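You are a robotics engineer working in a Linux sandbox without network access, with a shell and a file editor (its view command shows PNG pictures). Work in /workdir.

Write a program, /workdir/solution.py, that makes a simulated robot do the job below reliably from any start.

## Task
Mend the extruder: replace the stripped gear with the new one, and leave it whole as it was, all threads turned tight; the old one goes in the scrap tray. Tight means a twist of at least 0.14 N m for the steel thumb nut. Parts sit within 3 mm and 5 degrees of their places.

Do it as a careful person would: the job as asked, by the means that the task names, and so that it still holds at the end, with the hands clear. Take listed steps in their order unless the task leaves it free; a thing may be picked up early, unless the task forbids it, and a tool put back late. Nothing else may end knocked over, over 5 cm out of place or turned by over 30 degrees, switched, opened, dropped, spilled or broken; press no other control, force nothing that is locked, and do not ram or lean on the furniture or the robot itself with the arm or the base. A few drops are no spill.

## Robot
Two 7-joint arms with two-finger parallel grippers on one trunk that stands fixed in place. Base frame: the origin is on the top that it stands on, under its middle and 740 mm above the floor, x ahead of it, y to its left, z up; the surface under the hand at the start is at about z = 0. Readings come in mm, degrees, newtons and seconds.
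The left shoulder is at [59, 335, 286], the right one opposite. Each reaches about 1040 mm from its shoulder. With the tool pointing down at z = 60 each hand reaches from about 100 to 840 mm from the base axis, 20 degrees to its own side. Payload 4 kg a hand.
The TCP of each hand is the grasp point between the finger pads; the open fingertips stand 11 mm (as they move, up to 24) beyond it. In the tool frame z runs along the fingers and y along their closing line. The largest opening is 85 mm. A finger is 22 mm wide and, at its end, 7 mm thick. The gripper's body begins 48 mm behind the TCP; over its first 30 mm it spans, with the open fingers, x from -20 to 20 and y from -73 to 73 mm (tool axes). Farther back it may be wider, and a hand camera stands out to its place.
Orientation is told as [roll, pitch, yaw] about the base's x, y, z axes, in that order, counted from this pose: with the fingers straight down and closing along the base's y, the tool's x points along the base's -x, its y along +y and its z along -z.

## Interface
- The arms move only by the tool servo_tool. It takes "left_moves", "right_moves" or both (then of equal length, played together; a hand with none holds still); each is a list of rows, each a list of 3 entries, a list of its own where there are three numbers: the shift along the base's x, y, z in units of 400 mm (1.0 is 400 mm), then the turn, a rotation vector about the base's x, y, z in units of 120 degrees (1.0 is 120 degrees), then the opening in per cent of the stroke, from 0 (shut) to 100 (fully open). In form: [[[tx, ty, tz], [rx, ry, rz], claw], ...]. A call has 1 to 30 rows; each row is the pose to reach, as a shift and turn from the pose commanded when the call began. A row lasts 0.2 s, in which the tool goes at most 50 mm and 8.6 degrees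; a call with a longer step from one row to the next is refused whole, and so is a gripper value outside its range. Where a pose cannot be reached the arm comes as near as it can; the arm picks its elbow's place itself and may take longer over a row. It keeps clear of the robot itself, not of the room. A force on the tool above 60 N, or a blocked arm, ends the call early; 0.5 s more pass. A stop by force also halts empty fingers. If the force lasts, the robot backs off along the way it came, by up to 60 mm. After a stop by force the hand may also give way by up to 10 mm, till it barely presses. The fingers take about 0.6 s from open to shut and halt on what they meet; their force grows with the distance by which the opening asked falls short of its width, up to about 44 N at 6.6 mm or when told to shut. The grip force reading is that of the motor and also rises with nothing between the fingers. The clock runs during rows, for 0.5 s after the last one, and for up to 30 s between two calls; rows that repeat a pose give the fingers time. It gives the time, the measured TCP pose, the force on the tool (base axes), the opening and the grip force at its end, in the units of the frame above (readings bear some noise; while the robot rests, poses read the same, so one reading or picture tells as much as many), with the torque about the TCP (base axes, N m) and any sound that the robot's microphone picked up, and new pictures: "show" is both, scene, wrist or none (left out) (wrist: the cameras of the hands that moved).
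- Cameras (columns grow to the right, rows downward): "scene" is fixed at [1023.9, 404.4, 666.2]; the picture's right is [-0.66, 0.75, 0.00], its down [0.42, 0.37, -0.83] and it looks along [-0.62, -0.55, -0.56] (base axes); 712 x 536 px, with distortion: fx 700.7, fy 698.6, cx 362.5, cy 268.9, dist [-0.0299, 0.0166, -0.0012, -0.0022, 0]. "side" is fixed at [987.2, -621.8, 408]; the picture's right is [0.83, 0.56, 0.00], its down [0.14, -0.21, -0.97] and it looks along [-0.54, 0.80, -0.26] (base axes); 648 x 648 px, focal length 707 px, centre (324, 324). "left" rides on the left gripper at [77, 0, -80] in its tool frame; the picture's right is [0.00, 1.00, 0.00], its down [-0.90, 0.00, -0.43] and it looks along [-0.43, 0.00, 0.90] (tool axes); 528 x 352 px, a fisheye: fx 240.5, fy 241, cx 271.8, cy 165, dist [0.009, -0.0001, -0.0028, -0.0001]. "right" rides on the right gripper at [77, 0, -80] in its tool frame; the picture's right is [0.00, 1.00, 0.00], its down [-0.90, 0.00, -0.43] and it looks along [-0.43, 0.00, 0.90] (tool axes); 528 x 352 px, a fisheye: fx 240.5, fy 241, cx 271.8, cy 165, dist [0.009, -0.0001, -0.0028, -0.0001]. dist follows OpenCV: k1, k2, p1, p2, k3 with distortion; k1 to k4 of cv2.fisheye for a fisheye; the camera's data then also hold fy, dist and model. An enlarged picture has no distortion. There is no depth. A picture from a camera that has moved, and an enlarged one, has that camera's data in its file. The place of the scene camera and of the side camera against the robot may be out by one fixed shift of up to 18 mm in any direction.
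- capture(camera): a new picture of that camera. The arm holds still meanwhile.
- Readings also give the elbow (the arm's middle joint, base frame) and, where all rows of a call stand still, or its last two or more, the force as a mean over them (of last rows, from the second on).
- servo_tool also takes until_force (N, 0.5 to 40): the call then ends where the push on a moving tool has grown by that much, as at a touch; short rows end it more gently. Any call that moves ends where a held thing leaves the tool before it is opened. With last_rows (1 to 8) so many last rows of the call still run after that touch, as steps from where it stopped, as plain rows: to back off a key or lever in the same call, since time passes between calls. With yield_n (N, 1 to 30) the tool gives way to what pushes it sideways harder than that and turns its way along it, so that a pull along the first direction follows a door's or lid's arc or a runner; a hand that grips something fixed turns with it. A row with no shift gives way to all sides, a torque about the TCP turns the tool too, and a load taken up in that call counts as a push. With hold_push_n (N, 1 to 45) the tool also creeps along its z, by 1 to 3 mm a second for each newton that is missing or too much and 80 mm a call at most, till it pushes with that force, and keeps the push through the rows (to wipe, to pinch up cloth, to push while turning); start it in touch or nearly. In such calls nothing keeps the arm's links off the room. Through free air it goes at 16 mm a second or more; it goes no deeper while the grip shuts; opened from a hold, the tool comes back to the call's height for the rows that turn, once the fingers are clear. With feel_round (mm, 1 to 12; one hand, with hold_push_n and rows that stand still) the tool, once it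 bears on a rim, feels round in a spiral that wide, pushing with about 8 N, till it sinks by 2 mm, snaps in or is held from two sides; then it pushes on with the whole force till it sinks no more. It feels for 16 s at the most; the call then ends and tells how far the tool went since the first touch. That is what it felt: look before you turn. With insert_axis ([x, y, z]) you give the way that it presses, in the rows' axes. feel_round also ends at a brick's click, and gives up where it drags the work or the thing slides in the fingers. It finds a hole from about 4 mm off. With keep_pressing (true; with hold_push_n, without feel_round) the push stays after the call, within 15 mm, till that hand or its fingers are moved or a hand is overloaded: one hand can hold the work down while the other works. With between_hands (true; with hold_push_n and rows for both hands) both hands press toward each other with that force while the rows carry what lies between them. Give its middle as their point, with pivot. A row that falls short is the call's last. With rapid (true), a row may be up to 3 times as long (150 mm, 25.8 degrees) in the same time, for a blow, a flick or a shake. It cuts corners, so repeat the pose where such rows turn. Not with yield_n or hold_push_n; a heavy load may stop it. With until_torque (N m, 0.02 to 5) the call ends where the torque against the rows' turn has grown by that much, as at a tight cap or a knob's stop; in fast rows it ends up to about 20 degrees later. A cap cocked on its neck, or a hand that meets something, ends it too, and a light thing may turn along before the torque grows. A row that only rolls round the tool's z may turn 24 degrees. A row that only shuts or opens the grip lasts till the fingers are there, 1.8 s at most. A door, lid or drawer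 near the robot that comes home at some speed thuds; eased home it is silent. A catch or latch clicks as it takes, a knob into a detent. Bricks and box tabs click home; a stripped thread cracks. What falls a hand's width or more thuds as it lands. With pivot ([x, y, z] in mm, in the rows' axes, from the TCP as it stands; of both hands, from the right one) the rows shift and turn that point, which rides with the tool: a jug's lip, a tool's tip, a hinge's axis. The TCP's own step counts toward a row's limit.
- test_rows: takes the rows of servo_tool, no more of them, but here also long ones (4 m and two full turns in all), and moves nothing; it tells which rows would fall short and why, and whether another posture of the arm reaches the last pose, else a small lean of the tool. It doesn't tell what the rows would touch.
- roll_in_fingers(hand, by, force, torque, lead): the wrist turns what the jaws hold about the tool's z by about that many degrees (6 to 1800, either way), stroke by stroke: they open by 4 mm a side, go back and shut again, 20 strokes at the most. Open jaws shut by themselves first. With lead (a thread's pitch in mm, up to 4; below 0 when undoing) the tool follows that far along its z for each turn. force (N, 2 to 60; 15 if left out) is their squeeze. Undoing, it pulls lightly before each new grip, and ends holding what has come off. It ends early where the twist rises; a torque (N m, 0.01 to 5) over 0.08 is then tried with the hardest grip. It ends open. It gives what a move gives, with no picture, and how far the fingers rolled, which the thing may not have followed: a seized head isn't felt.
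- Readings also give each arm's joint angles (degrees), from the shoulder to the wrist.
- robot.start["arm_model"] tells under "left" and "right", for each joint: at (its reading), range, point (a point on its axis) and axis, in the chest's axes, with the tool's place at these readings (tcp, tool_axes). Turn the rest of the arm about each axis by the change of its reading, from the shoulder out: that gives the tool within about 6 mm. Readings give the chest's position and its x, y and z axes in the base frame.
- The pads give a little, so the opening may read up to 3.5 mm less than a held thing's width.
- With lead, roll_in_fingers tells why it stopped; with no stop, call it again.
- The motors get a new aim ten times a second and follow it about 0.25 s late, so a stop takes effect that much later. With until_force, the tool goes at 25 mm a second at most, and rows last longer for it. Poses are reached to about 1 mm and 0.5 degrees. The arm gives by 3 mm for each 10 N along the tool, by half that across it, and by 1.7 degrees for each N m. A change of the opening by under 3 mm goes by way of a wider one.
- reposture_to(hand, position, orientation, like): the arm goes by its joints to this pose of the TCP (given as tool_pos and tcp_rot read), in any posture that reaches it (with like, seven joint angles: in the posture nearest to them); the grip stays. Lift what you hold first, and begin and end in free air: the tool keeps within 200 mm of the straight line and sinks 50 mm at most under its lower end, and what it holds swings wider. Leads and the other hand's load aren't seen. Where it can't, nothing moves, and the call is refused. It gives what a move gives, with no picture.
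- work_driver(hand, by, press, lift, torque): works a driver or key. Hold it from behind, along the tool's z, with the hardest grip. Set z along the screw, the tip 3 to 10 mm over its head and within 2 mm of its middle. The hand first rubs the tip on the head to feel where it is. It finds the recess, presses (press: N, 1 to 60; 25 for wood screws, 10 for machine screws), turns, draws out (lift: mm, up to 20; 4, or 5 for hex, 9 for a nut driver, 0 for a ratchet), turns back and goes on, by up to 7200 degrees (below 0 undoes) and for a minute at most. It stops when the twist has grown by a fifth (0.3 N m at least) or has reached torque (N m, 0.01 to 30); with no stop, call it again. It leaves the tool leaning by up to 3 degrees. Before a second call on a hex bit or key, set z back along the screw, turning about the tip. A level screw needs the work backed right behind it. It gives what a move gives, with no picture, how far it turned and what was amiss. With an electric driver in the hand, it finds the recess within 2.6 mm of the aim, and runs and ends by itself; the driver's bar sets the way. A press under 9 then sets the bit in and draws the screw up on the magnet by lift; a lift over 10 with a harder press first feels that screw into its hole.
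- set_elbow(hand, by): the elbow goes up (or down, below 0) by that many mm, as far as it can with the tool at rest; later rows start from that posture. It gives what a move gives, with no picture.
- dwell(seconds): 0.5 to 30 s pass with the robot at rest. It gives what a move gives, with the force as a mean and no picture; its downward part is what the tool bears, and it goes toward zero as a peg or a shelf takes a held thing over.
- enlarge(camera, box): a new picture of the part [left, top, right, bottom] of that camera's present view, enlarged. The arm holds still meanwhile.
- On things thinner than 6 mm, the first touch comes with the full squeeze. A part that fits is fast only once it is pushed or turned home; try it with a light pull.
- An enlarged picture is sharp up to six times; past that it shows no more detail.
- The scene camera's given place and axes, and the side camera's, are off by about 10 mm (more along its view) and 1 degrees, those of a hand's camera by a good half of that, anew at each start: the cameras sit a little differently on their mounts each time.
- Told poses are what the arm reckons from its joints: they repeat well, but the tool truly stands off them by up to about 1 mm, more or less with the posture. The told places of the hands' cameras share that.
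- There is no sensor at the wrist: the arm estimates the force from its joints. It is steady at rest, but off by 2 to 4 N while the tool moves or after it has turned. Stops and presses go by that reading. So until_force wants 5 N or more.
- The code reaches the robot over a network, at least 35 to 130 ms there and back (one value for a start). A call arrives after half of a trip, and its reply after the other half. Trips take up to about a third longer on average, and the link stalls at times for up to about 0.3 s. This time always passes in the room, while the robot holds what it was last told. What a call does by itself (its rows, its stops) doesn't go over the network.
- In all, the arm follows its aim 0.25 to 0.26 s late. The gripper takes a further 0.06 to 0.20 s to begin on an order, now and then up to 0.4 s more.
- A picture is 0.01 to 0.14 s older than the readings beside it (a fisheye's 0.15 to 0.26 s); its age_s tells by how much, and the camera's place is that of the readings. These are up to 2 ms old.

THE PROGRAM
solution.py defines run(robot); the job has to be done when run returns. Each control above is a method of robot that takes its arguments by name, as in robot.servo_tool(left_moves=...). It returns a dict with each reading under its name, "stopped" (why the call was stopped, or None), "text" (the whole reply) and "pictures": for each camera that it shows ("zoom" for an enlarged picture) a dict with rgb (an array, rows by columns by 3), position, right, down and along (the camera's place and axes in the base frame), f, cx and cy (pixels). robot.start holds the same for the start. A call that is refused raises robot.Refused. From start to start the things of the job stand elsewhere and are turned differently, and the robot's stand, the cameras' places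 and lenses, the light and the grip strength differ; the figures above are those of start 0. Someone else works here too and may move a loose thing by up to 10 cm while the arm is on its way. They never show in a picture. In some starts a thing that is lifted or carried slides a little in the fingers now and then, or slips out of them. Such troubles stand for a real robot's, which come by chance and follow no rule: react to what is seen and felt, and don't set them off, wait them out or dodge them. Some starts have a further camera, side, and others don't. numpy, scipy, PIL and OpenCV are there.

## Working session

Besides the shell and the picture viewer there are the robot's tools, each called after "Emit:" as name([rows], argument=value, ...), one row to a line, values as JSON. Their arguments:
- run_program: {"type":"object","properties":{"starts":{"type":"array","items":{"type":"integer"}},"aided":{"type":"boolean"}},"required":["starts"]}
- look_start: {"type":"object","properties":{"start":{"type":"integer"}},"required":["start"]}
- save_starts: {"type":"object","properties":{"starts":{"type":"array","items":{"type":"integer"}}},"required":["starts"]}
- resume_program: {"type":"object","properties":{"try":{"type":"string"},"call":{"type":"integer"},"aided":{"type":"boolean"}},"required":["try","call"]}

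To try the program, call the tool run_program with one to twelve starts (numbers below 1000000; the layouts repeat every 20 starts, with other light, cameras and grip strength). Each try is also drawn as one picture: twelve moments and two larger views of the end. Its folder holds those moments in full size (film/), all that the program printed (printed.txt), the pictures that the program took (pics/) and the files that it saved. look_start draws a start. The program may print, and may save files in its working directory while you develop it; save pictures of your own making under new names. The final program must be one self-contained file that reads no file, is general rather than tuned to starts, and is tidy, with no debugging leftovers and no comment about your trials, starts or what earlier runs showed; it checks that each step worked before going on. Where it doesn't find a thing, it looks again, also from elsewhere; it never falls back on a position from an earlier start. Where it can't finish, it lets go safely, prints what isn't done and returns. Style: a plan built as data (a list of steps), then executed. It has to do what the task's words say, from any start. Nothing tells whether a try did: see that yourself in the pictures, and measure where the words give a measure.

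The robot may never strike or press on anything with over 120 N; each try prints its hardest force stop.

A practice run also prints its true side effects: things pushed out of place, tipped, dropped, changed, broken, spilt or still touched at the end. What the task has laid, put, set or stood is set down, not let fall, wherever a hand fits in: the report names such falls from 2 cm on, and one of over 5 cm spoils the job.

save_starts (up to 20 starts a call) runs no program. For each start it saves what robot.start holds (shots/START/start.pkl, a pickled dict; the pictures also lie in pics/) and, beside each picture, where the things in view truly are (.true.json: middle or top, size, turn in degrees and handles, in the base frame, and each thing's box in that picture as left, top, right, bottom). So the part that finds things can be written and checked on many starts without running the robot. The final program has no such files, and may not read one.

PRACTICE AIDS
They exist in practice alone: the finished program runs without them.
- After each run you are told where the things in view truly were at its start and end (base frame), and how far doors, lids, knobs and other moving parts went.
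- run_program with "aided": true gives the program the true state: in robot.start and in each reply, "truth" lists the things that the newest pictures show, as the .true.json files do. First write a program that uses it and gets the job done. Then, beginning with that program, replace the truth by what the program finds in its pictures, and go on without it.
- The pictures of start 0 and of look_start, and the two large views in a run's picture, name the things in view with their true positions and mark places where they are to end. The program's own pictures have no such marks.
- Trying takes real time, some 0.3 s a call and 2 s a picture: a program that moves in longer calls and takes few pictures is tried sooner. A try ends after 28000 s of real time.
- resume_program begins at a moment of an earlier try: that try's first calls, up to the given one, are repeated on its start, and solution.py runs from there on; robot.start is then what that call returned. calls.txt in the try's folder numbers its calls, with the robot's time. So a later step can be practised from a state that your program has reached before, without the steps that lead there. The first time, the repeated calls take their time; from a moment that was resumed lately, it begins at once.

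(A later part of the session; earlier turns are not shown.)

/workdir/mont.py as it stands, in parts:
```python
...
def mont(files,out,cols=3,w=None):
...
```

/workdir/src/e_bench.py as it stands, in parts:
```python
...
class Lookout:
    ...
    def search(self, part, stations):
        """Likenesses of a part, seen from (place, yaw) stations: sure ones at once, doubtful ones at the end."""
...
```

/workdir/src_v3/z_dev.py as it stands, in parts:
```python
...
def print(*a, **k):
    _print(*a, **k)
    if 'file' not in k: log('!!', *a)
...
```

Emit:
run_program(starts=[112,113,114,115,116,117,118,119,120,121,122,123])

```text
start 112: the program ran to its end; ended at 854 s after 365 calls; force stops 0; side effects: none; picture: runs/039_start112/film.png
truly, at the start (base frame, mm): new gear middle [654.0, -76.0, 18.0], turned 78.0 degrees; gear housing middle [590.0, -51.0, 66.0], turned 90.0 degrees; housing cover middle [590.0, -50.0, 81.0], turned 90.0 degrees; steel thumb nut middle [604.0, -89.0, 92.0], turned 90.0 degrees; steel thumb nut middle [576.0, -11.0, 92.0], turned 90.0 degrees; scrap tray top [532.0, 78.0, 13.0], turned -27.0 degrees; scrap tray middle [532.0, 78.0, 20.0], turned -27.0 degrees; extruder leaflet middle [296.0, -74.0, 133.0], turned 86.0 degrees; extruder motor middle [590.0, -50.0, 53.0], turned 90.0 degrees; extruder project board middle [590.0, -50.0, 25.0], turned 90.0 degrees; yellow patch plug middle [488.0, -428.0, 14.0], turned 90.0 degrees; yellow patch lead middle [355.0, -428.0, 12.0]; blue t-shirt middle [373.0, 423.0, 34.0], its own corners (two of the hem, then the upper outer ends) [[373.0, 492.0, 2.0], [373.0, 436.0, 1.0], [279.0, 396.0, 1.0], [455.0, 483.0, 5.0]], the middle of its top edge [368.0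, 332.0, 2.0], 21% lying open; yellow patch plug middle [222.0, -428.0, 14.0], turned 90.0 degrees
truly, at the end (base frame, mm): new gear middle [590.0, -39.0, 66.0], turned 162.0 degrees; gear housing middle [591.0, -52.0, 66.0], turned 90.0 degrees; housing cover middle [591.0, -51.0, 81.0], turned 90.0 degrees; steel thumb nut middle [604.0, -90.0, 92.0], turned 88.0 degrees; steel thumb nut middle [576.0, -12.0, 92.0], turned 84.0 degrees; stripped gear middle [541.0, 70.0, 22.0], turned 90.0 degrees; scrap tray top [532.0, 78.0, 13.0], turned -27.0 degrees; extruder motor middle [590.0, -51.0, 53.0], turned 90.0 degrees; extruder project board middle [591.0, -51.0, 25.0], turned 90.0 degrees; scrap tray middle [532.0, 78.0, 20.0], turned -27.0 degrees; extruder leaflet middle [296.0, -74.0, 133.0], turned 86.0 degrees; blue t-shirt middle [373.0, 423.0, 34.0], its own corners (two of the hem, then the upper outer ends) [[373.0, 492.0, 2.0], [373.0, 436.0, 1.0], [279.0, 396.0, 1.0], [455.0, 483.0, 5.0]], the middle of its top edge [368.0, 332.0, 2.0], 21% lying open; yellow patch plug middle [488.0, -428.0, 14.0], turned 90.0 degrees; yellow patch lead middle [355.0, -428.0, 12.0]
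The extruder is mended.

start 113: the program ran to its end; ended at 1289 s after 809 calls; force stops 0; side effects: none; picture: runs/039_start113/film.png
truly, at the start (base frame, mm): new gear middle [670.0, -131.0, 9.0], turned 46.0 degrees; gear housing middle [490.0, -51.0, 66.0], turned 90.0 degrees; housing cover middle [490.0, -50.0, 81.0], turned 90.0 degrees; steel thumb nut middle [504.0, -89.0, 92.0], turned 90.0 degrees; steel thumb nut middle [476.0, -11.0, 92.0], turned 90.0 degrees; scrap tray top [415.0, 115.0, 13.0], turned 90.0 degrees; scrap tray middle [415.0, 115.0, 20.0], turned 90.0 degrees; extruder motor middle [490.0, -50.0, 53.0], turned 90.0 degrees; extruder project board middle [490.0, -50.0, 25.0], turned 90.0 degrees; extruder leaflet middle [194.0, -25.0, 133.0], turned 87.0 degrees; yellow patch plug middle [388.0, -428.0, 14.0], turned 90.0 degrees; yellow patch lead middle [255.0, -428.0, 12.0]; blue t-shirt middle [273.0, 423.0, 34.0], its own corners (two of the hem, then the upper outer ends) [[274.0, 492.0, 2.0], [273.0, 436.0, 1.0], [180.0, 395.0, 1.0], [355.0, 482.0, 5.0]], the middle of its top edge [268.0, 332.0, 2.0], 21% lying open
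truly, at the end (base frame, mm): new gear middle [490.0, -38.0, 66.0], turned 30.0 degrees; gear housing middle [490.0, -51.0, 66.0], turned 90.0 degrees; housing cover middle [490.0, -50.0, 82.0], turned 90.0 degrees; steel thumb nut middle [549.0, -151.0, 16.0], turned 126.0 degrees; steel thumb nut middle [619.0, -2.0, 20.0], turned 128.0 degrees; stripped gear middle [421.0, 103.0, 22.0], turned 29.0 degrees; scrap tray top [415.0, 115.0, 13.0], turned 90.0 degrees; extruder motor middle [490.0, -50.0, 53.0], turned 90.0 degrees; extruder project board middle [490.0, -50.0, 25.0], turned 90.0 degrees; scrap tray middle [415.0, 115.0, 20.0], turned 90.0 degrees; blue t-shirt middle [273.0, 423.0, 34.0], its own corners (two of the hem, then the upper outer ends) [[274.0, 492.0, 2.0], [273.0, 436.0, 1.0], [180.0, 395.0, 1.0], [355.0, 482.0, 5.0]], the middle of its top edge [268.0, 332.0, 2.0], 21% lying open; extruder leaflet middle [194.0, -25.0, 133.0], turned 87.0 degrees
undo the second thumb nut: a move was cut short (stopped in row 6 (right hand): the held thing left the tool; the commanded pose is now the measured one)
take off the cover: a move was cut short (stopped in row 6 (right hand): the held thing left the tool; the commanded pose is now the measured one)
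screw the second thumb nut tight: the second nut is not to be seen
screw the second thumb nut tight: there was no room to take the second nut
screw the second thumb nut tight: there was no room to take the second nut
screw the second thumb nut tight: there was no room to take the second nut
screw the second thumb nut tight: there was no room to take the second nut
Not done: screw the second thumb nut tight; screw the first thumb nut tight; see that the stripped gear is still in the scrap tray; bring the hand clear

start 114: the program ran to its end; ended at 817 s after 365 calls; force stops 0; side effects: none; picture: runs/039_start114/film.png
truly, at the start (base frame, mm): new gear middle [519.0, -138.0, 18.0], turned 175.0 degrees; gear housing middle [490.0, -51.0, 66.0], turned 90.0 degrees; housing cover middle [490.0, -50.0, 81.0], turned 90.0 degrees; steel thumb nut middle [504.0, -89.0, 92.0], turned 90.0 degrees; steel thumb nut middle [476.0, -11.0, 92.0], turned 90.0 degrees; scrap tray top [415.0, 115.0, 13.0], turned 90.0 degrees; scrap tray middle [415.0, 115.0, 20.0], turned 90.0 degrees; extruder motor middle [490.0, -50.0, 53.0], turned 90.0 degrees; extruder leaflet middle [216.0, -25.0, 133.0], turned 88.0 degrees; extruder project board middle [490.0, -50.0, 25.0], turned 90.0 degrees; yellow patch plug middle [388.0, -428.0, 14.0], turned 90.0 degrees; yellow patch lead middle [255.0, -428.0, 12.0]; blue t-shirt middle [273.0, 423.0, 34.0], its own corners (two of the hem, then the upper outer ends) [[274.0, 492.0, 2.0], [273.0, 436.0, 1.0], [180.0, 395.0, 1.0], [355.0, 482.0, 5.0]], the middle of its top edge [268.0, 332.0, 2.0], 21% lying open
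truly, at the end (base frame, mm): new gear middle [489.0, -38.0, 66.0], turned 179.0 degrees; gear housing middle [489.0, -51.0, 66.0], turned 91.0 degrees; housing cover middle [490.0, -50.0, 81.0], turned 91.0 degrees; steel thumb nut middle [504.0, -89.0, 92.0], turned 86.0 degrees; steel thumb nut middle [475.0, -11.0, 92.0], turned 90.0 degrees; stripped gear middle [420.0, 104.0, 22.0], turned -180.0 degrees; scrap tray top [415.0, 115.0, 13.0], turned 90.0 degrees; extruder motor middle [490.0, -50.0, 53.0], turned 90.0 degrees; extruder project board middle [490.0, -50.0, 25.0], turned 90.0 degrees; extruder leaflet middle [216.0, -25.0, 133.0], turned 88.0 degrees; blue t-shirt middle [273.0, 423.0, 34.0], its own corners (two of the hem, then the upper outer ends) [[274.0, 492.0, 2.0], [273.0, 436.0, 1.0], [180.0, 395.0, 1.0], [355.0, 482.0, 5.0]], the middle of its top edge [268.0, 332.0, 2.0], 21% lying open; scrap tray middle [415.0, 115.0, 20.0], turned 90.0 degrees; yellow patch plug middle [388.0, -428.0, 14.0], turned 90.0 degrees; yellow patch lead middle [255.0, -428.0, 12.0]
The extruder is mended.

start 115: the program ran to its end; ended at 904 s after 394 calls; force stops 0; side effects: none; picture: runs/039_start115/film.png
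truly, at the start (base frame, mm): new gear middle [690.0, -142.0, 18.0], turned 147.0 degrees; gear housing middle [590.0, 49.0, 66.0], turned 90.0 degrees; housing cover middle [590.0, 50.0, 81.0], turned 90.0 degrees; steel thumb nut middle [604.0, 11.0, 92.0], turned 90.0 degrees; steel thumb nut middle [576.0, 89.0, 92.0], turned 90.0 degrees; scrap tray top [596.0, 187.0, 13.0], turned -124.0 degrees; scrap tray middle [596.0, 187.0, 20.0], turned -124.0 degrees; extruder leaflet middle [306.0, 9.0, 133.0], turned 96.0 degrees; extruder motor middle [590.0, 50.0, 53.0], turned 90.0 degrees; yellow patch plug middle [488.0, -328.0, 14.0], turned 90.0 degrees; yellow patch lead middle [355.0, -328.0, 12.0]; extruder project board middle [590.0, 50.0, 25.0], turned 90.0 degrees; blue t-shirt middle [373.0, 523.0, 34.0], its own corners (two of the hem, then the upper outer ends) [[373.0, 592.0, 2.0], [373.0, 536.0, 1.0], [279.0, 496.0, 1.0], [455.0, 583.0, 5.0]], the middle of its top edge [368.0, 432.0, 2.0], 21% lying open; yellow patch plug middle [222.0, -328.0, 14.0], turned 90.0 degrees; patch lead board middle [355.0, -428.0, 5.0], turned 90.0 degrees
truly, at the end (base frame, mm): new gear middle [590.0, 61.0, 66.0], turned 143.0 degrees; gear housing middle [590.0, 49.0, 66.0], turned 89.0 degrees; housing cover middle [590.0, 50.0, 81.0], turned 90.0 degrees; steel thumb nut middle [604.0, 11.0, 92.0], turned -43.0 degrees; steel thumb nut middle [576.0, 89.0, 92.0], turned 80.0 degrees; stripped gear middle [593.0, 173.0, 22.0], turned 103.0 degrees; scrap tray top [596.0, 187.0, 13.0], turned -124.0 degrees; extruder motor middle [590.0, 50.0, 53.0], turned 90.0 degrees; extruder project board middle [590.0, 50.0, 25.0], turned 90.0 degrees; extruder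 leaflet middle [306.0, 9.0, 133.0], turned 96.0 degrees; scrap tray middle [596.0, 187.0, 20.0], turned -124.0 degrees; blue t-shirt middle [373.0, 523.0, 34.0], its own corners (two of the hem, then the upper outer ends) [[373.0, 592.0, 2.0], [373.0, 536.0, 1.0], [279.0, 496.0, 1.0], [455.0, 583.0, 5.0]], the middle of its top edge [368.0, 432.0, 2.0], 21% lying open; yellow patch plug middle [488.0, -328.0, 14.0], turned 90.0 degrees; yellow patch lead middle [355.0, -328.0, 12.0]
screw the first thumb nut tight: the first nut does not lie as it was seen
The extruder is mended.

start 116: the program ran to its end; ended at 796 s after 364 calls; force stops 0; side effects: none; picture: runs/039_start116/film.png
truly, at the start (base frame, mm): new gear middle [540.0, -25.0, 18.0], turned 93.0 degrees; gear housing middle [540.0, -151.0, 66.0], turned 90.0 degrees; housing cover middle [540.0, -150.0, 81.0], turned 90.0 degrees; steel thumb nut middle [554.0, -189.0, 92.0], turned 90.0 degrees; steel thumb nut middle [526.0, -111.0, 92.0], turned 90.0 degrees; scrap tray top [435.0, -146.0, 13.0], turned -76.0 degrees; extruder leaflet middle [266.0, -169.0, 133.0], turned 92.0 degrees; scrap tray middle [435.0, -146.0, 20.0], turned -76.0 degrees; extruder motor middle [540.0, -150.0, 53.0], turned 90.0 degrees; extruder project board middle [540.0, -150.0, 25.0], turned 90.0 degrees; yellow patch plug middle [438.0, -528.0, 14.0], turned 90.0 degrees; yellow patch lead middle [305.0, -528.0, 12.0]
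truly, at the end (base frame, mm): new gear middle [539.0, -139.0, 66.0], turned 97.0 degrees; gear housing middle [540.0, -152.0, 66.0], turned 90.0 degrees; housing cover middle [540.0, -151.0, 81.0], turned 90.0 degrees; steel thumb nut middle [554.0, -190.0, 92.0], turned 77.0 degrees; steel thumb nut middle [525.0, -112.0, 92.0], turned 78.0 degrees; stripped gear middle [441.0, -148.0, 22.0], turned 29.0 degrees; scrap tray top [435.0, -146.0, 13.0], turned -76.0 degrees; extruder motor middle [540.0, -151.0, 53.0], turned 90.0 degrees; extruder project board middle [540.0, -150.0, 25.0], turned 90.0 degrees; scrap tray middle [435.0, -146.0, 20.0], turned -76.0 degrees; extruder leaflet middle [266.0, -169.0, 133.0], turned 92.0 degrees; blue t-shirt middle [323.0, 323.0, 34.0], its own corners (two of the hem, then the upper outer ends) [[323.0, 392.0, 2.0], [323.0, 336.0, 1.0], [230.0, 295.0, 1.0], [405.0, 382.0, 5.0]], the middle of its top edge [318.0, 232.0, 2.0], 21% lying open; yellow patch plug middle [438.0, -528.0, 14.0], turned 90.0 degrees; yellow patch lead middle [305.0, -528.0, 12.0]
The extruder is mended.

start 117: the program ran to its end; ended at 874 s after 395 calls; force stops 0; side effects: none; picture: runs/039_start117/film.png
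truly, at the start (base frame, mm): new gear middle [643.0, -241.0, 14.0], turned -144.0 degrees; gear housing middle [490.0, -51.0, 66.0], turned 90.0 degrees; housing cover middle [490.0, -50.0, 81.0], turned 90.0 degrees; steel thumb nut middle [504.0, -89.0, 92.0], turned 90.0 degrees; steel thumb nut middle [476.0, -11.0, 92.0], turned 90.0 degrees; scrap tray top [415.0, 115.0, 13.0], turned 90.0 degrees; scrap tray middle [415.0, 115.0, 20.0], turned 90.0 degrees; extruder motor middle [490.0, -50.0, 53.0], turned 90.0 degrees; extruder project board middle [490.0, -50.0, 25.0], turned 90.0 degrees; extruder leaflet middle [209.0, -51.0, 133.0], turned 97.0 degrees; yellow patch plug middle [388.0, -428.0, 14.0], turned 90.0 degrees; yellow patch lead middle [255.0, -428.0, 12.0]; blue t-shirt middle [273.0, 423.0, 34.0], its own corners (two of the hem, then the upper outer ends) [[274.0, 492.0, 2.0], [273.0, 436.0, 1.0], [180.0, 395.0, 1.0], [355.0, 482.0, 5.0]], the middle of its top edge [268.0, 332.0, 2.0], 21% lying open
truly, at the end (base frame, mm): new gear middle [490.0, -39.0, 66.0], turned -146.0 degrees; gear housing middle [491.0, -52.0, 66.0], turned 90.0 degrees; housing cover middle [491.0, -51.0, 81.0], turned 90.0 degrees; steel thumb nut middle [504.0, -89.0, 92.0], turned 83.0 degrees; steel thumb nut middle [476.0, -11.0, 92.0], turned 82.0 degrees; stripped gear middle [419.0, 104.0, 22.0], turned 29.0 degrees; scrap tray top [415.0, 115.0, 13.0], turned 90.0 degrees; extruder motor middle [490.0, -50.0, 53.0], turned 90.0 degrees; extruder project board middle [490.0, -50.0, 25.0], turned 90.0 degrees; extruder leaflet middle [209.0, -51.0, 133.0], turned 97.0 degrees; blue t-shirt middle [273.0, 423.0, 34.0], its own corners (two of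 the hem, then the upper outer ends) [[274.0, 492.0, 2.0], [273.0, 436.0, 1.0], [180.0, 395.0, 1.0], [355.0, 482.0, 5.0]], the middle of its top edge [268.0, 332.0, 2.0], 21% lying open; scrap tray middle [415.0, 115.0, 20.0], turned 90.0 degrees; yellow patch plug middle [388.0, -428.0, 14.0], turned 90.0 degrees; yellow patch lead middle [255.0, -428.0, 12.0]
fit the new gear: the new gear does not lie as it was seen
The extruder is mended.

start 118: the program ran to its end; ended at 859 s after 394 calls; force stops 0; side effects: none; picture: runs/039_start118/film.png
truly, at the start (base frame, mm): new gear middle [689.0, -32.0, 18.0], turned -1.0 degrees; gear housing middle [590.0, -51.0, 66.0], turned 90.0 degrees; housing cover middle [590.0, -50.0, 81.0], turned 90.0 degrees; steel thumb nut middle [604.0, -89.0, 92.0], turned 90.0 degrees; steel thumb nut middle [576.0, -11.0, 92.0], turned 90.0 degrees; scrap tray top [569.0, 86.0, 13.0], turned 8.0 degrees; extruder leaflet middle [296.0, -58.0, 133.0], turned 82.0 degrees; scrap tray middle [569.0, 86.0, 20.0], turned 8.0 degrees; extruder motor middle [590.0, -50.0, 53.0], turned 90.0 degrees; extruder project board middle [590.0, -50.0, 25.0], turned 90.0 degrees; yellow patch plug middle [488.0, -428.0, 14.0], turned 90.0 degrees; yellow patch lead middle [355.0, -428.0, 12.0]; blue t-shirt middle [373.0, 423.0, 34.0], its own corners (two of the hem, then the upper outer ends) [[374.0, 492.0, 2.0], [373.0, 436.0, 1.0], [280.0, 395.0, 1.0], [455.0, 482.0, 5.0]], the middle of its top edge [368.0, 332.0, 2.0], 21% lying open; yellow patch plug middle [222.0, -428.0, 14.0], turned 90.0 degrees
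truly, at the end (base frame, mm): new gear middle [591.0, -39.0, 66.0], turned -3.0 degrees; gear housing middle [591.0, -51.0, 66.0], turned 89.0 degrees; housing cover middle [591.0, -50.0, 81.0], turned 89.0 degrees; steel thumb nut middle [604.0, -89.0, 92.0], turned 86.0 degrees; steel thumb nut middle [577.0, -11.0, 92.0], turned 82.0 degrees; stripped gear middle [570.0, 81.0, 22.0], turned 90.0 degrees; scrap tray top [569.0, 86.0, 13.0], turned 8.0 degrees; extruder motor middle [590.0, -50.0, 53.0], turned 89.0 degrees; extruder project board middle [590.0, -50.0, 25.0], turned 90.0 degrees; scrap tray middle [569.0, 86.0, 20.0], turned 8.0 degrees; extruder leaflet middle [296.0, -58.0, 133.0], turned 82.0 degrees; blue t-shirt middle [373.0, 423.0, 34.0], its own corners (two of the hem, then the upper outer ends) [[374.0, 492.0, 2.0], [373.0, 436.0, 1.0], [280.0, 395.0, 1.0], [455.0, 482.0, 5.0]], the middle of its top edge [368.0, 332.0, 2.0], 21% lying open; yellow patch plug middle [488.0, -428.0, 14.0], turned 90.0 degrees; yellow patch lead middle [355.0, -428.0, 12.0]
undo the first thumb nut: a move was cut short (stopped in row 6 (right hand): the held thing left the tool; the commanded pose is now the measured one)
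fit the new gear: the new gear does not lie as it was seen
The extruder is mended.

start 119: the program ran to its end; ended at 848 s after 384 calls; force stops 0; side effects: none; picture: runs/039_start119/film.png
truly, at the start (base frame, mm): new gear middle [645.0, -192.0, 18.0], turned -89.0 degrees; gear housing middle [540.0, -1.0, 66.0], turned 90.0 degrees; housing cover middle [540.0, 0.0, 81.0], turned 90.0 degrees; steel thumb nut middle [554.0, -39.0, 92.0], turned 90.0 degrees; steel thumb nut middle [526.0, 39.0, 92.0], turned 90.0 degrees; scrap tray top [465.0, 165.0, 13.0], turned 90.0 degrees; scrap tray middle [465.0, 165.0, 20.0], turned 90.0 degrees; extruder leaflet middle [263.0, -9.0, 133.0], turned 93.0 degrees; extruder motor middle [540.0, 0.0, 53.0], turned 90.0 degrees; extruder project board middle [540.0, 0.0, 25.0], turned 90.0 degrees; blue t-shirt middle [323.0, 473.0, 34.0], its own corners (two of the hem, then the upper outer ends) [[323.0, 542.0, 2.0], [323.0, 486.0, 1.0], [229.0, 446.0, 1.0], [405.0, 533.0, 5.0]], the middle of its top edge [318.0, 382.0, 2.0], 21% lying open
truly, at the end (base frame, mm): new gear middle [539.0, 12.0, 66.0], turned -81.0 degrees; gear housing middle [540.0, -1.0, 66.0], turned 91.0 degrees; housing cover middle [540.0, 0.0, 81.0], turned 91.0 degrees; steel thumb nut middle [554.0, -39.0, 92.0], turned 86.0 degrees; steel thumb nut middle [525.0, 39.0, 92.0], turned 86.0 degrees; stripped gear middle [471.0, 153.0, 22.0], turned 29.0 degrees; scrap tray top [465.0, 165.0, 13.0], turned 90.0 degrees; extruder motor middle [540.0, 0.0, 53.0], turned 90.0 degrees; extruder project board middle [540.0, 0.0, 25.0], turned 90.0 degrees; extruder leaflet middle [263.0, -9.0, 133.0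], turned 93.0 degrees; blue t-shirt middle [323.0, 473.0, 34.0], its own corners (two of the hem, then the upper outer ends) [[323.0, 542.0, 2.0], [323.0, 486.0, 1.0], [229.0, 446.0, 1.0], [405.0, 533.0, 5.0]], the middle of its top edge [318.0, 382.0, 2.0], 21% lying open; scrap tray middle [465.0, 165.0, 20.0], turned 90.0 degrees; yellow patch plug middle [438.0, -378.0, 14.0], turned 90.0 degrees; yellow patch lead middle [305.0, -378.0, 12.0]
The extruder is mended.

start 120: the program ran to its end; ended at 886 s after 399 calls; force stops 0; side effects: none; picture: runs/039_start120/film.png
truly, at the start (base frame, mm): new gear middle [606.0, 15.0, 18.0], turned -72.0 degrees; gear housing middle [540.0, -1.0, 66.0], turned 90.0 degrees; housing cover middle [540.0, 0.0, 81.0], turned 90.0 degrees; steel thumb nut middle [554.0, -39.0, 92.0], turned 90.0 degrees; steel thumb nut middle [526.0, 39.0, 92.0], turned 90.0 degrees; scrap tray top [432.0, 20.0, 13.0], turned 66.0 degrees; extruder leaflet middle [246.0, 30.0, 133.0], turned 86.0 degrees; scrap tray middle [432.0, 20.0, 20.0], turned 66.0 degrees; extruder motor middle [540.0, 0.0, 53.0], turned 90.0 degrees; extruder project board middle [540.0, 0.0, 25.0], turned 90.0 degrees; blue t-shirt middle [323.0, 473.0, 34.0], its own corners (two of the hem, then the upper outer ends) [[324.0, 542.0, 2.0], [323.0, 486.0, 1.0], [230.0, 445.0, 1.0], [405.0, 532.0, 5.0]], the middle of its top edge [318.0, 382.0, 2.0], 21% lying open; yellow patch plug middle [438.0, -378.0, 14.0], turned 90.0 degrees; yellow patch lead middle [305.0, -378.0, 12.0]
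truly, at the end (base frame, mm): new gear middle [539.0, 11.0, 66.0], turned 10.0 degrees; gear housing middle [540.0, -1.0, 66.0], turned 90.0 degrees; housing cover middle [540.0, 0.0, 81.0], turned 90.0 degrees; steel thumb nut middle [554.0, -39.0, 92.0], turned 82.0 degrees; steel thumb nut middle [526.0, 39.0, 92.0], turned 90.0 degrees; stripped gear middle [438.0, 21.0, 22.0], turned -1.0 degrees; scrap tray top [432.0, 20.0, 13.0], turned 66.0 degrees; extruder motor middle [540.0, 0.0, 53.0], turned 90.0 degrees; extruder project board middle [540.0, 0.0, 25.0], turned 90.0 degrees; scrap tray middle [432.0, 20.0, 20.0], turned 66.0 degrees; blue t-shirt middle [323.0, 473.0, 34.0], its own corners (two of the hem, then the upper outer ends) [[324.0, 542.0, 2.0], [323.0, 486.0, 1.0], [230.0, 445.0, 1.0], [405.0, 532.0, 5.0]], the middle of its top edge [318.0, 382.0, 2.0], 21% lying open; extruder leaflet middle [246.0, 30.0, 133.0], turned 86.0 degrees; yellow patch plug middle [438.0, -378.0, 14.0], turned 90.0 degrees; yellow patch lead middle [305.0, -378.0, 12.0]
put the gear housing back: the housing does not lie as it was seen
screw the second thumb nut tight: the second nut no longer sits square in the fingers
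The extruder is mended.

start 121: the program ran to its end; ended at 824 s after 369 calls; force stops 0; side effects: none; picture: runs/039_start121/film.png
truly, at the start (base frame, mm): new gear middle [667.0, -77.0, 18.0], turned -143.0 degrees; gear housing middle [590.0, -51.0, 66.0], turned 90.0 degrees; housing cover middle [590.0, -50.0, 81.0], turned 90.0 degrees; steel thumb nut middle [604.0, -89.0, 92.0], turned 90.0 degrees; steel thumb nut middle [576.0, -11.0, 92.0], turned 90.0 degrees; scrap tray top [515.0, 115.0, 13.0], turned 90.0 degrees; extruder leaflet middle [301.0, -55.0, 133.0], turned 91.0 degrees; scrap tray middle [515.0, 115.0, 20.0], turned 90.0 degrees; extruder motor middle [590.0, -50.0, 53.0], turned 90.0 degrees; extruder project board middle [590.0, -50.0, 25.0], turned 90.0 degrees; blue t-shirt middle [373.0, 423.0, 34.0], its own corners (two of the hem, then the upper outer ends) [[374.0, 492.0, 2.0], [373.0, 436.0, 1.0], [280.0, 395.0, 1.0], [455.0, 482.0, 5.0]], the middle of its top edge [368.0, 332.0, 2.0], 21% lying open; yellow patch plug middle [488.0, -428.0, 14.0], turned 90.0 degrees; yellow patch lead middle [355.0, -428.0, 12.0]; yellow patch plug middle [222.0, -428.0, 14.0], turned 90.0 degrees
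truly, at the end (base frame, mm): new gear middle [590.0, -39.0, 66.0], turned -84.0 degrees; gear housing middle [591.0, -52.0, 66.0], turned 91.0 degrees; housing cover middle [589.0, -52.0, 81.0], turned 91.0 degrees; steel thumb nut middle [604.0, -90.0, 92.0], turned 87.0 degrees; steel thumb nut middle [575.0, -12.0, 92.0], turned 87.0 degrees; stripped gear middle [521.0, 104.0, 22.0], turned 29.0 degrees; scrap tray top [515.0, 115.0, 13.0], turned 90.0 degrees; extruder motor middle [590.0, -51.0, 53.0], turned 90.0 degrees; extruder project board middle [590.0, -51.0, 25.0], turned 90.0 degrees; extruder leaflet middle [301.0, -55.0, 133.0], turned 91.0 degrees; blue t-shirt middle [373.0, 423.0, 34.0], its own corners (two of the hem, then the upper outer ends) [[374.0, 492.0, 2.0], [373.0, 436.0, 1.0], [280.0, 395.0, 1.0], [455.0, 482.0, 5.0]], the middle of its top edge [368.0, 332.0, 2.0], 21% lying open; scrap tray middle [515.0, 115.0, 20.0], turned 90.0 degrees; yellow patch plug middle [488.0, -428.0, 14.0], turned 90.0 degrees; yellow patch lead middle [355.0, -428.0, 12.0]
The extruder is mended.

start 122: the program ran to its end; ended at 874 s after 383 calls; force stops 0; side effects: none; picture: runs/039_start122/film.png
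truly, at the start (base frame, mm): new gear middle [553.0, -64.0, 18.0], turned -76.0 degrees; gear housing middle [590.0, 49.0, 66.0], turned 90.0 degrees; housing cover middle [590.0, 50.0, 81.0], turned 90.0 degrees; steel thumb nut middle [604.0, 11.0, 92.0], turned 90.0 degrees; steel thumb nut middle [576.0, 89.0, 92.0], turned 90.0 degrees; scrap tray top [515.0, 215.0, 13.0], turned 90.0 degrees; extruder leaflet middle [300.0, 13.0, 133.0], turned 80.0 degrees; yellow patch plug middle [488.0, -328.0, 14.0], turned 90.0 degrees; yellow patch lead middle [355.0, -328.0, 12.0]; scrap tray middle [515.0, 215.0, 20.0], turned 90.0 degrees; extruder motor middle [590.0, 50.0, 53.0], turned 90.0 degrees; yellow patch plug middle [222.0, -328.0, 14.0], turned 90.0 degrees; extruder project board middle [590.0, 50.0, 25.0], turned 90.0 degrees; patch lead board middle [355.0, -428.0, 5.0], turned 90.0 degrees
truly, at the end (base frame, mm): new gear middle [589.0, 62.0, 66.0], turned -81.0 degrees; gear housing middle [590.0, 49.0, 66.0], turned 90.0 degrees; housing cover middle [590.0, 49.0, 81.0], turned 90.0 degrees; steel thumb nut middle [604.0, 11.0, 92.0], turned 75.0 degrees; steel thumb nut middle [576.0, 89.0, 92.0], turned 85.0 degrees; stripped gear middle [520.0, 203.0, 22.0], turned 134.0 degrees; scrap tray top [515.0, 215.0, 13.0], turned 90.0 degrees; extruder motor middle [590.0, 50.0, 53.0], turned 90.0 degrees; extruder project board middle [590.0, 50.0, 25.0], turned 90.0 degrees; extruder leaflet middle [300.0, 13.0, 133.0], turned 80.0 degrees; scrap tray middle [515.0, 215.0, 20.0], turned 90.0 degrees; blue t-shirt middle [373.0, 523.0, 34.0], its own corners (two of the hem, then the upper outer ends) [[374.0, 592.0, 2.0], [373.0, 536.0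, 1.0], [280.0, 495.0, 1.0], [455.0, 582.0, 5.0]], the middle of its top edge [368.0, 432.0, 2.0], 21% lying open; yellow patch plug middle [488.0, -328.0, 14.0], turned 90.0 degrees; yellow patch lead middle [355.0, -328.0, 12.0]
screw the second thumb nut tight: a move was cut short (stopped in row 7 (right hand): the held thing left the tool; the commanded pose is now the measured one)
The extruder is mended.

start 123: the program ran to its end; ended at 854 s after 385 calls; force stops 0; side effects: none; picture: runs/039_start123/film.png
truly, at the start (base frame, mm): new gear middle [697.0, -70.0, 14.0], turned 88.0 degrees; gear housing middle [540.0, 49.0, 66.0], turned 90.0 degrees; housing cover middle [540.0, 50.0, 81.0], turned 90.0 degrees; steel thumb nut middle [554.0, 11.0, 92.0], turned 90.0 degrees; steel thumb nut middle [526.0, 89.0, 92.0], turned 90.0 degrees; scrap tray top [515.0, 185.0, 13.0], turned 104.0 degrees; extruder leaflet middle [262.0, 21.0, 133.0], turned 88.0 degrees; extruder motor middle [540.0, 50.0, 53.0], turned 90.0 degrees; scrap tray middle [515.0, 185.0, 20.0], turned 104.0 degrees; extruder project board middle [540.0, 50.0, 25.0], turned 90.0 degrees; yellow patch plug middle [438.0, -328.0, 14.0], turned 90.0 degrees; yellow patch lead middle [305.0, -328.0, 12.0]; yellow patch plug middle [172.0, -328.0, 14.0], turned 90.0 degrees; patch lead board middle [305.0, -428.0, 5.0], turned 90.0 degrees; blue t-shirt middle [323.0, 523.0, 34.0], its own corners (two of the hem, then the upper outer ends) [[323.0, 592.0, 2.0], [323.0, 536.0, 1.0], [229.0, 496.0, 1.0], [405.0, 583.0, 5.0]], the middle of its top edge [318.0, 432.0, 2.0], 21% lying open
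truly, at the end (base frame, mm): new gear middle [540.0, 62.0, 66.0], turned 97.0 degrees; gear housing middle [541.0, 50.0, 66.0], turned 90.0 degrees; housing cover middle [540.0, 50.0, 81.0], turned 90.0 degrees; steel thumb nut middle [554.0, 12.0, 92.0], turned 90.0 degrees; steel thumb nut middle [526.0, 90.0, 92.0], turned 86.0 degrees; stripped gear middle [518.0, 174.0, 22.0], turned 60.0 degrees; scrap tray top [515.0, 185.0, 13.0], turned 104.0 degrees; extruder motor middle [540.0, 51.0, 53.0], turned 90.0 degrees; extruder project board middle [540.0, 50.0, 25.0], turned 90.0 degrees; extruder leaflet middle [262.0, 21.0, 133.0], turned 88.0 degrees; scrap tray middle [515.0, 185.0, 20.0], turned 104.0 degrees; blue t-shirt middle [323.0, 523.0, 34.0], its own corners (two of the hem, then the upper outer ends) [[323.0, 592.0, 2.0], [323.0, 536.0, 1.0], [229.0, 496.0, 1.0], [405.0, 583.0, 5.0]], the middle of its top edge [318.0, 432.0, 2.0], 21% lying open; yellow patch plug middle [438.0, -328.0, 14.0], turned 90.0 degrees; yellow patch lead middle [305.0, -328.0, 12.0]
The extruder is mended.
```

View /workdir/runs/039_start113/film.png

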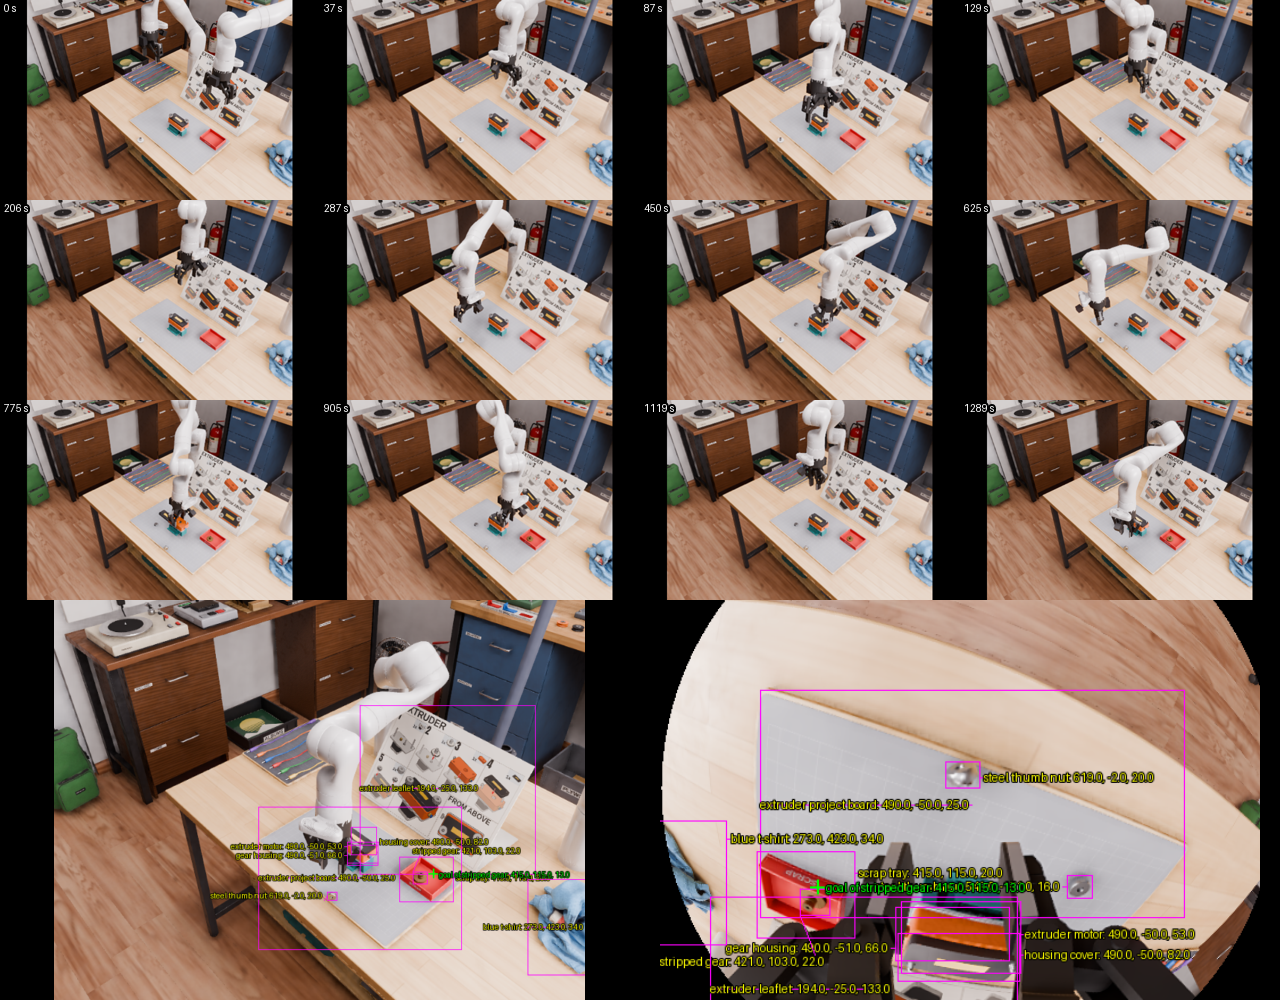

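```bash
cd /workdir; ls runs/039_start113; ls runs/039_start113/pics | grep png | wc -l; ls runs/039_start113/pics | grep png | sed -n '1,5p'; head -5 runs/039_start113/calls.txt | cut -c1-250; grep -n -i "left the tool\|roll_in" runs/039_start113/calls.txt | cut -c1-200; cat mont.py; cat mv.sh
```

```text
calls.txt
film
film.png
pics
printed.txt
solution.py
408
000_left.png
000_right.png
000_scene.png
000_side.png
008_zoom.png
1 1.1 s dwell
2 2.3 s dwell
3 3.5 s servo_tool
4 6.7 s servo_tool
5 8.5 s servo_tool
214:214 383.7 s roll_in_fingers
248:248 497.5 s roll_in_fingers
import sys
from PIL import Image, ImageDraw
def mont(files,out,cols=3,w=None):
    ims=[Image.open(f).convert('RGB') for f in files]
    if w: ims=[i.resize((w,int(i.height*w/i.width)),Image.LANCZOS) for i in ims]
    W=max(i.width for i in ims);H=max(i.height for i in ims)
    rows=(len(ims)+cols-1)//cols
    M=Image.new('RGB',(W*cols,H*rows))
    for k,i in enumerate(ims):
        d=ImageDraw.Draw(i); d.text((3,3),'/'.join(files[k].split('/')[-3:]),fill=(255,255,0))
        M.paste(i,(W*(k%cols),H*(k//cols)))
    M.save(out)
if __name__=='__main__':
    mont(sys.argv[4:],sys.argv[1],int(sys.argv[2]),int(sys.argv[3]) or None)
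#!/bin/bash
# compact moves: mv.sh run from to  (call numbers)
awk -v a=$2 -v b=$3 '/^    \./{n=$2} n>=a&&n<=b' runs/$1/log.txt | grep -v ' fit ' | sed -e 's/  */ /g; s/\[ /[/g; s/ \]/]/g; s/servo //; s/ t[0-9.]* / /; s/Tz [-0-9.]* //; s/ax\[-*0\. -*0\.\]//g; s/(.d., .*[0-9]) //; s/until_force/uf/; s/stopped in row.*force/STOP/' | ( [ "$F" ] && cat || sed 's/F \[[^]]*\] //' ) | ( [ "$J" ] && cat || sed 's/ j \[[^]]*\]//' ) | cut -c1-${W:-170}
```

```bash
cd /workdir && sed -n '246,300p' runs/039_start113/calls.txt | awk '{printf "%s:%s:%s ", $1,$2,substr($4,1,5)}'; echo; python - <<'EOF'
import glob,re
from mont import mont
fs=sorted(glob.glob('runs/039_start113/pics/*_zoom.png'))
n=lambda f:int(re.search(r'/(\d+)_zoom',f)[1])
a=[f for f in fs if 248<n(f)<330]
print([n(f) for f in a])
mont(a[:36],'pics/m113a.png',9,160)
EOF
```

```text
246:479.8:servo 247:485.2:servo 248:497.5:roll_ 249:498.3:servo 250:499.5:servo 251:500.7:servo 252:502.9:servo 253:504.8:servo 254:506.4:servo 255:506.5:enlar 256:508.4:enlar 257:509.2:enlar 258:509.8:enlar 259:513.6:servo 260:515.0:servo 261:515.1:enlar 262:516.9:enlar 263:517.4:enlar 264:518.1:enlar 265:521.6:servo 266:523.4:servo 267:523.5:enlar 268:525.0:enlar 269:525.6:enlar 270:526.2:enlar 271:528.6:servo 272:530.2:servo 273:530.4:enlar 274:532.0:enlar 275:532.8:enlar 276:533.3:enlar 277:537.2:servo 278:538.9:servo 279:539.0:enlar 280:543.3:servo 281:545.5:servo 282:545.6:enlar 283:547.5:enlar 284:548.5:enlar 285:549.1:enlar 286:553.4:servo 287:555.0:servo 288:555.1:enlar 289:557.1:enlar 290:557.5:enlar 291:558.0:enlar 292:561.8:servo 293:564.6:servo 294:564.7:enlar 295:566.4:enlar 296:567.2:enlar 297:567.8:enlar 298:571.3:servo 299:573.0:servo 300:573.1:enlar 
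[265, 267, 271, 274, 299, 300, 301, 302, 305, 306, 307, 308, 311, 312, 313, 314, 317, 318, 319, 320, 324, 327, 328, 329]
```

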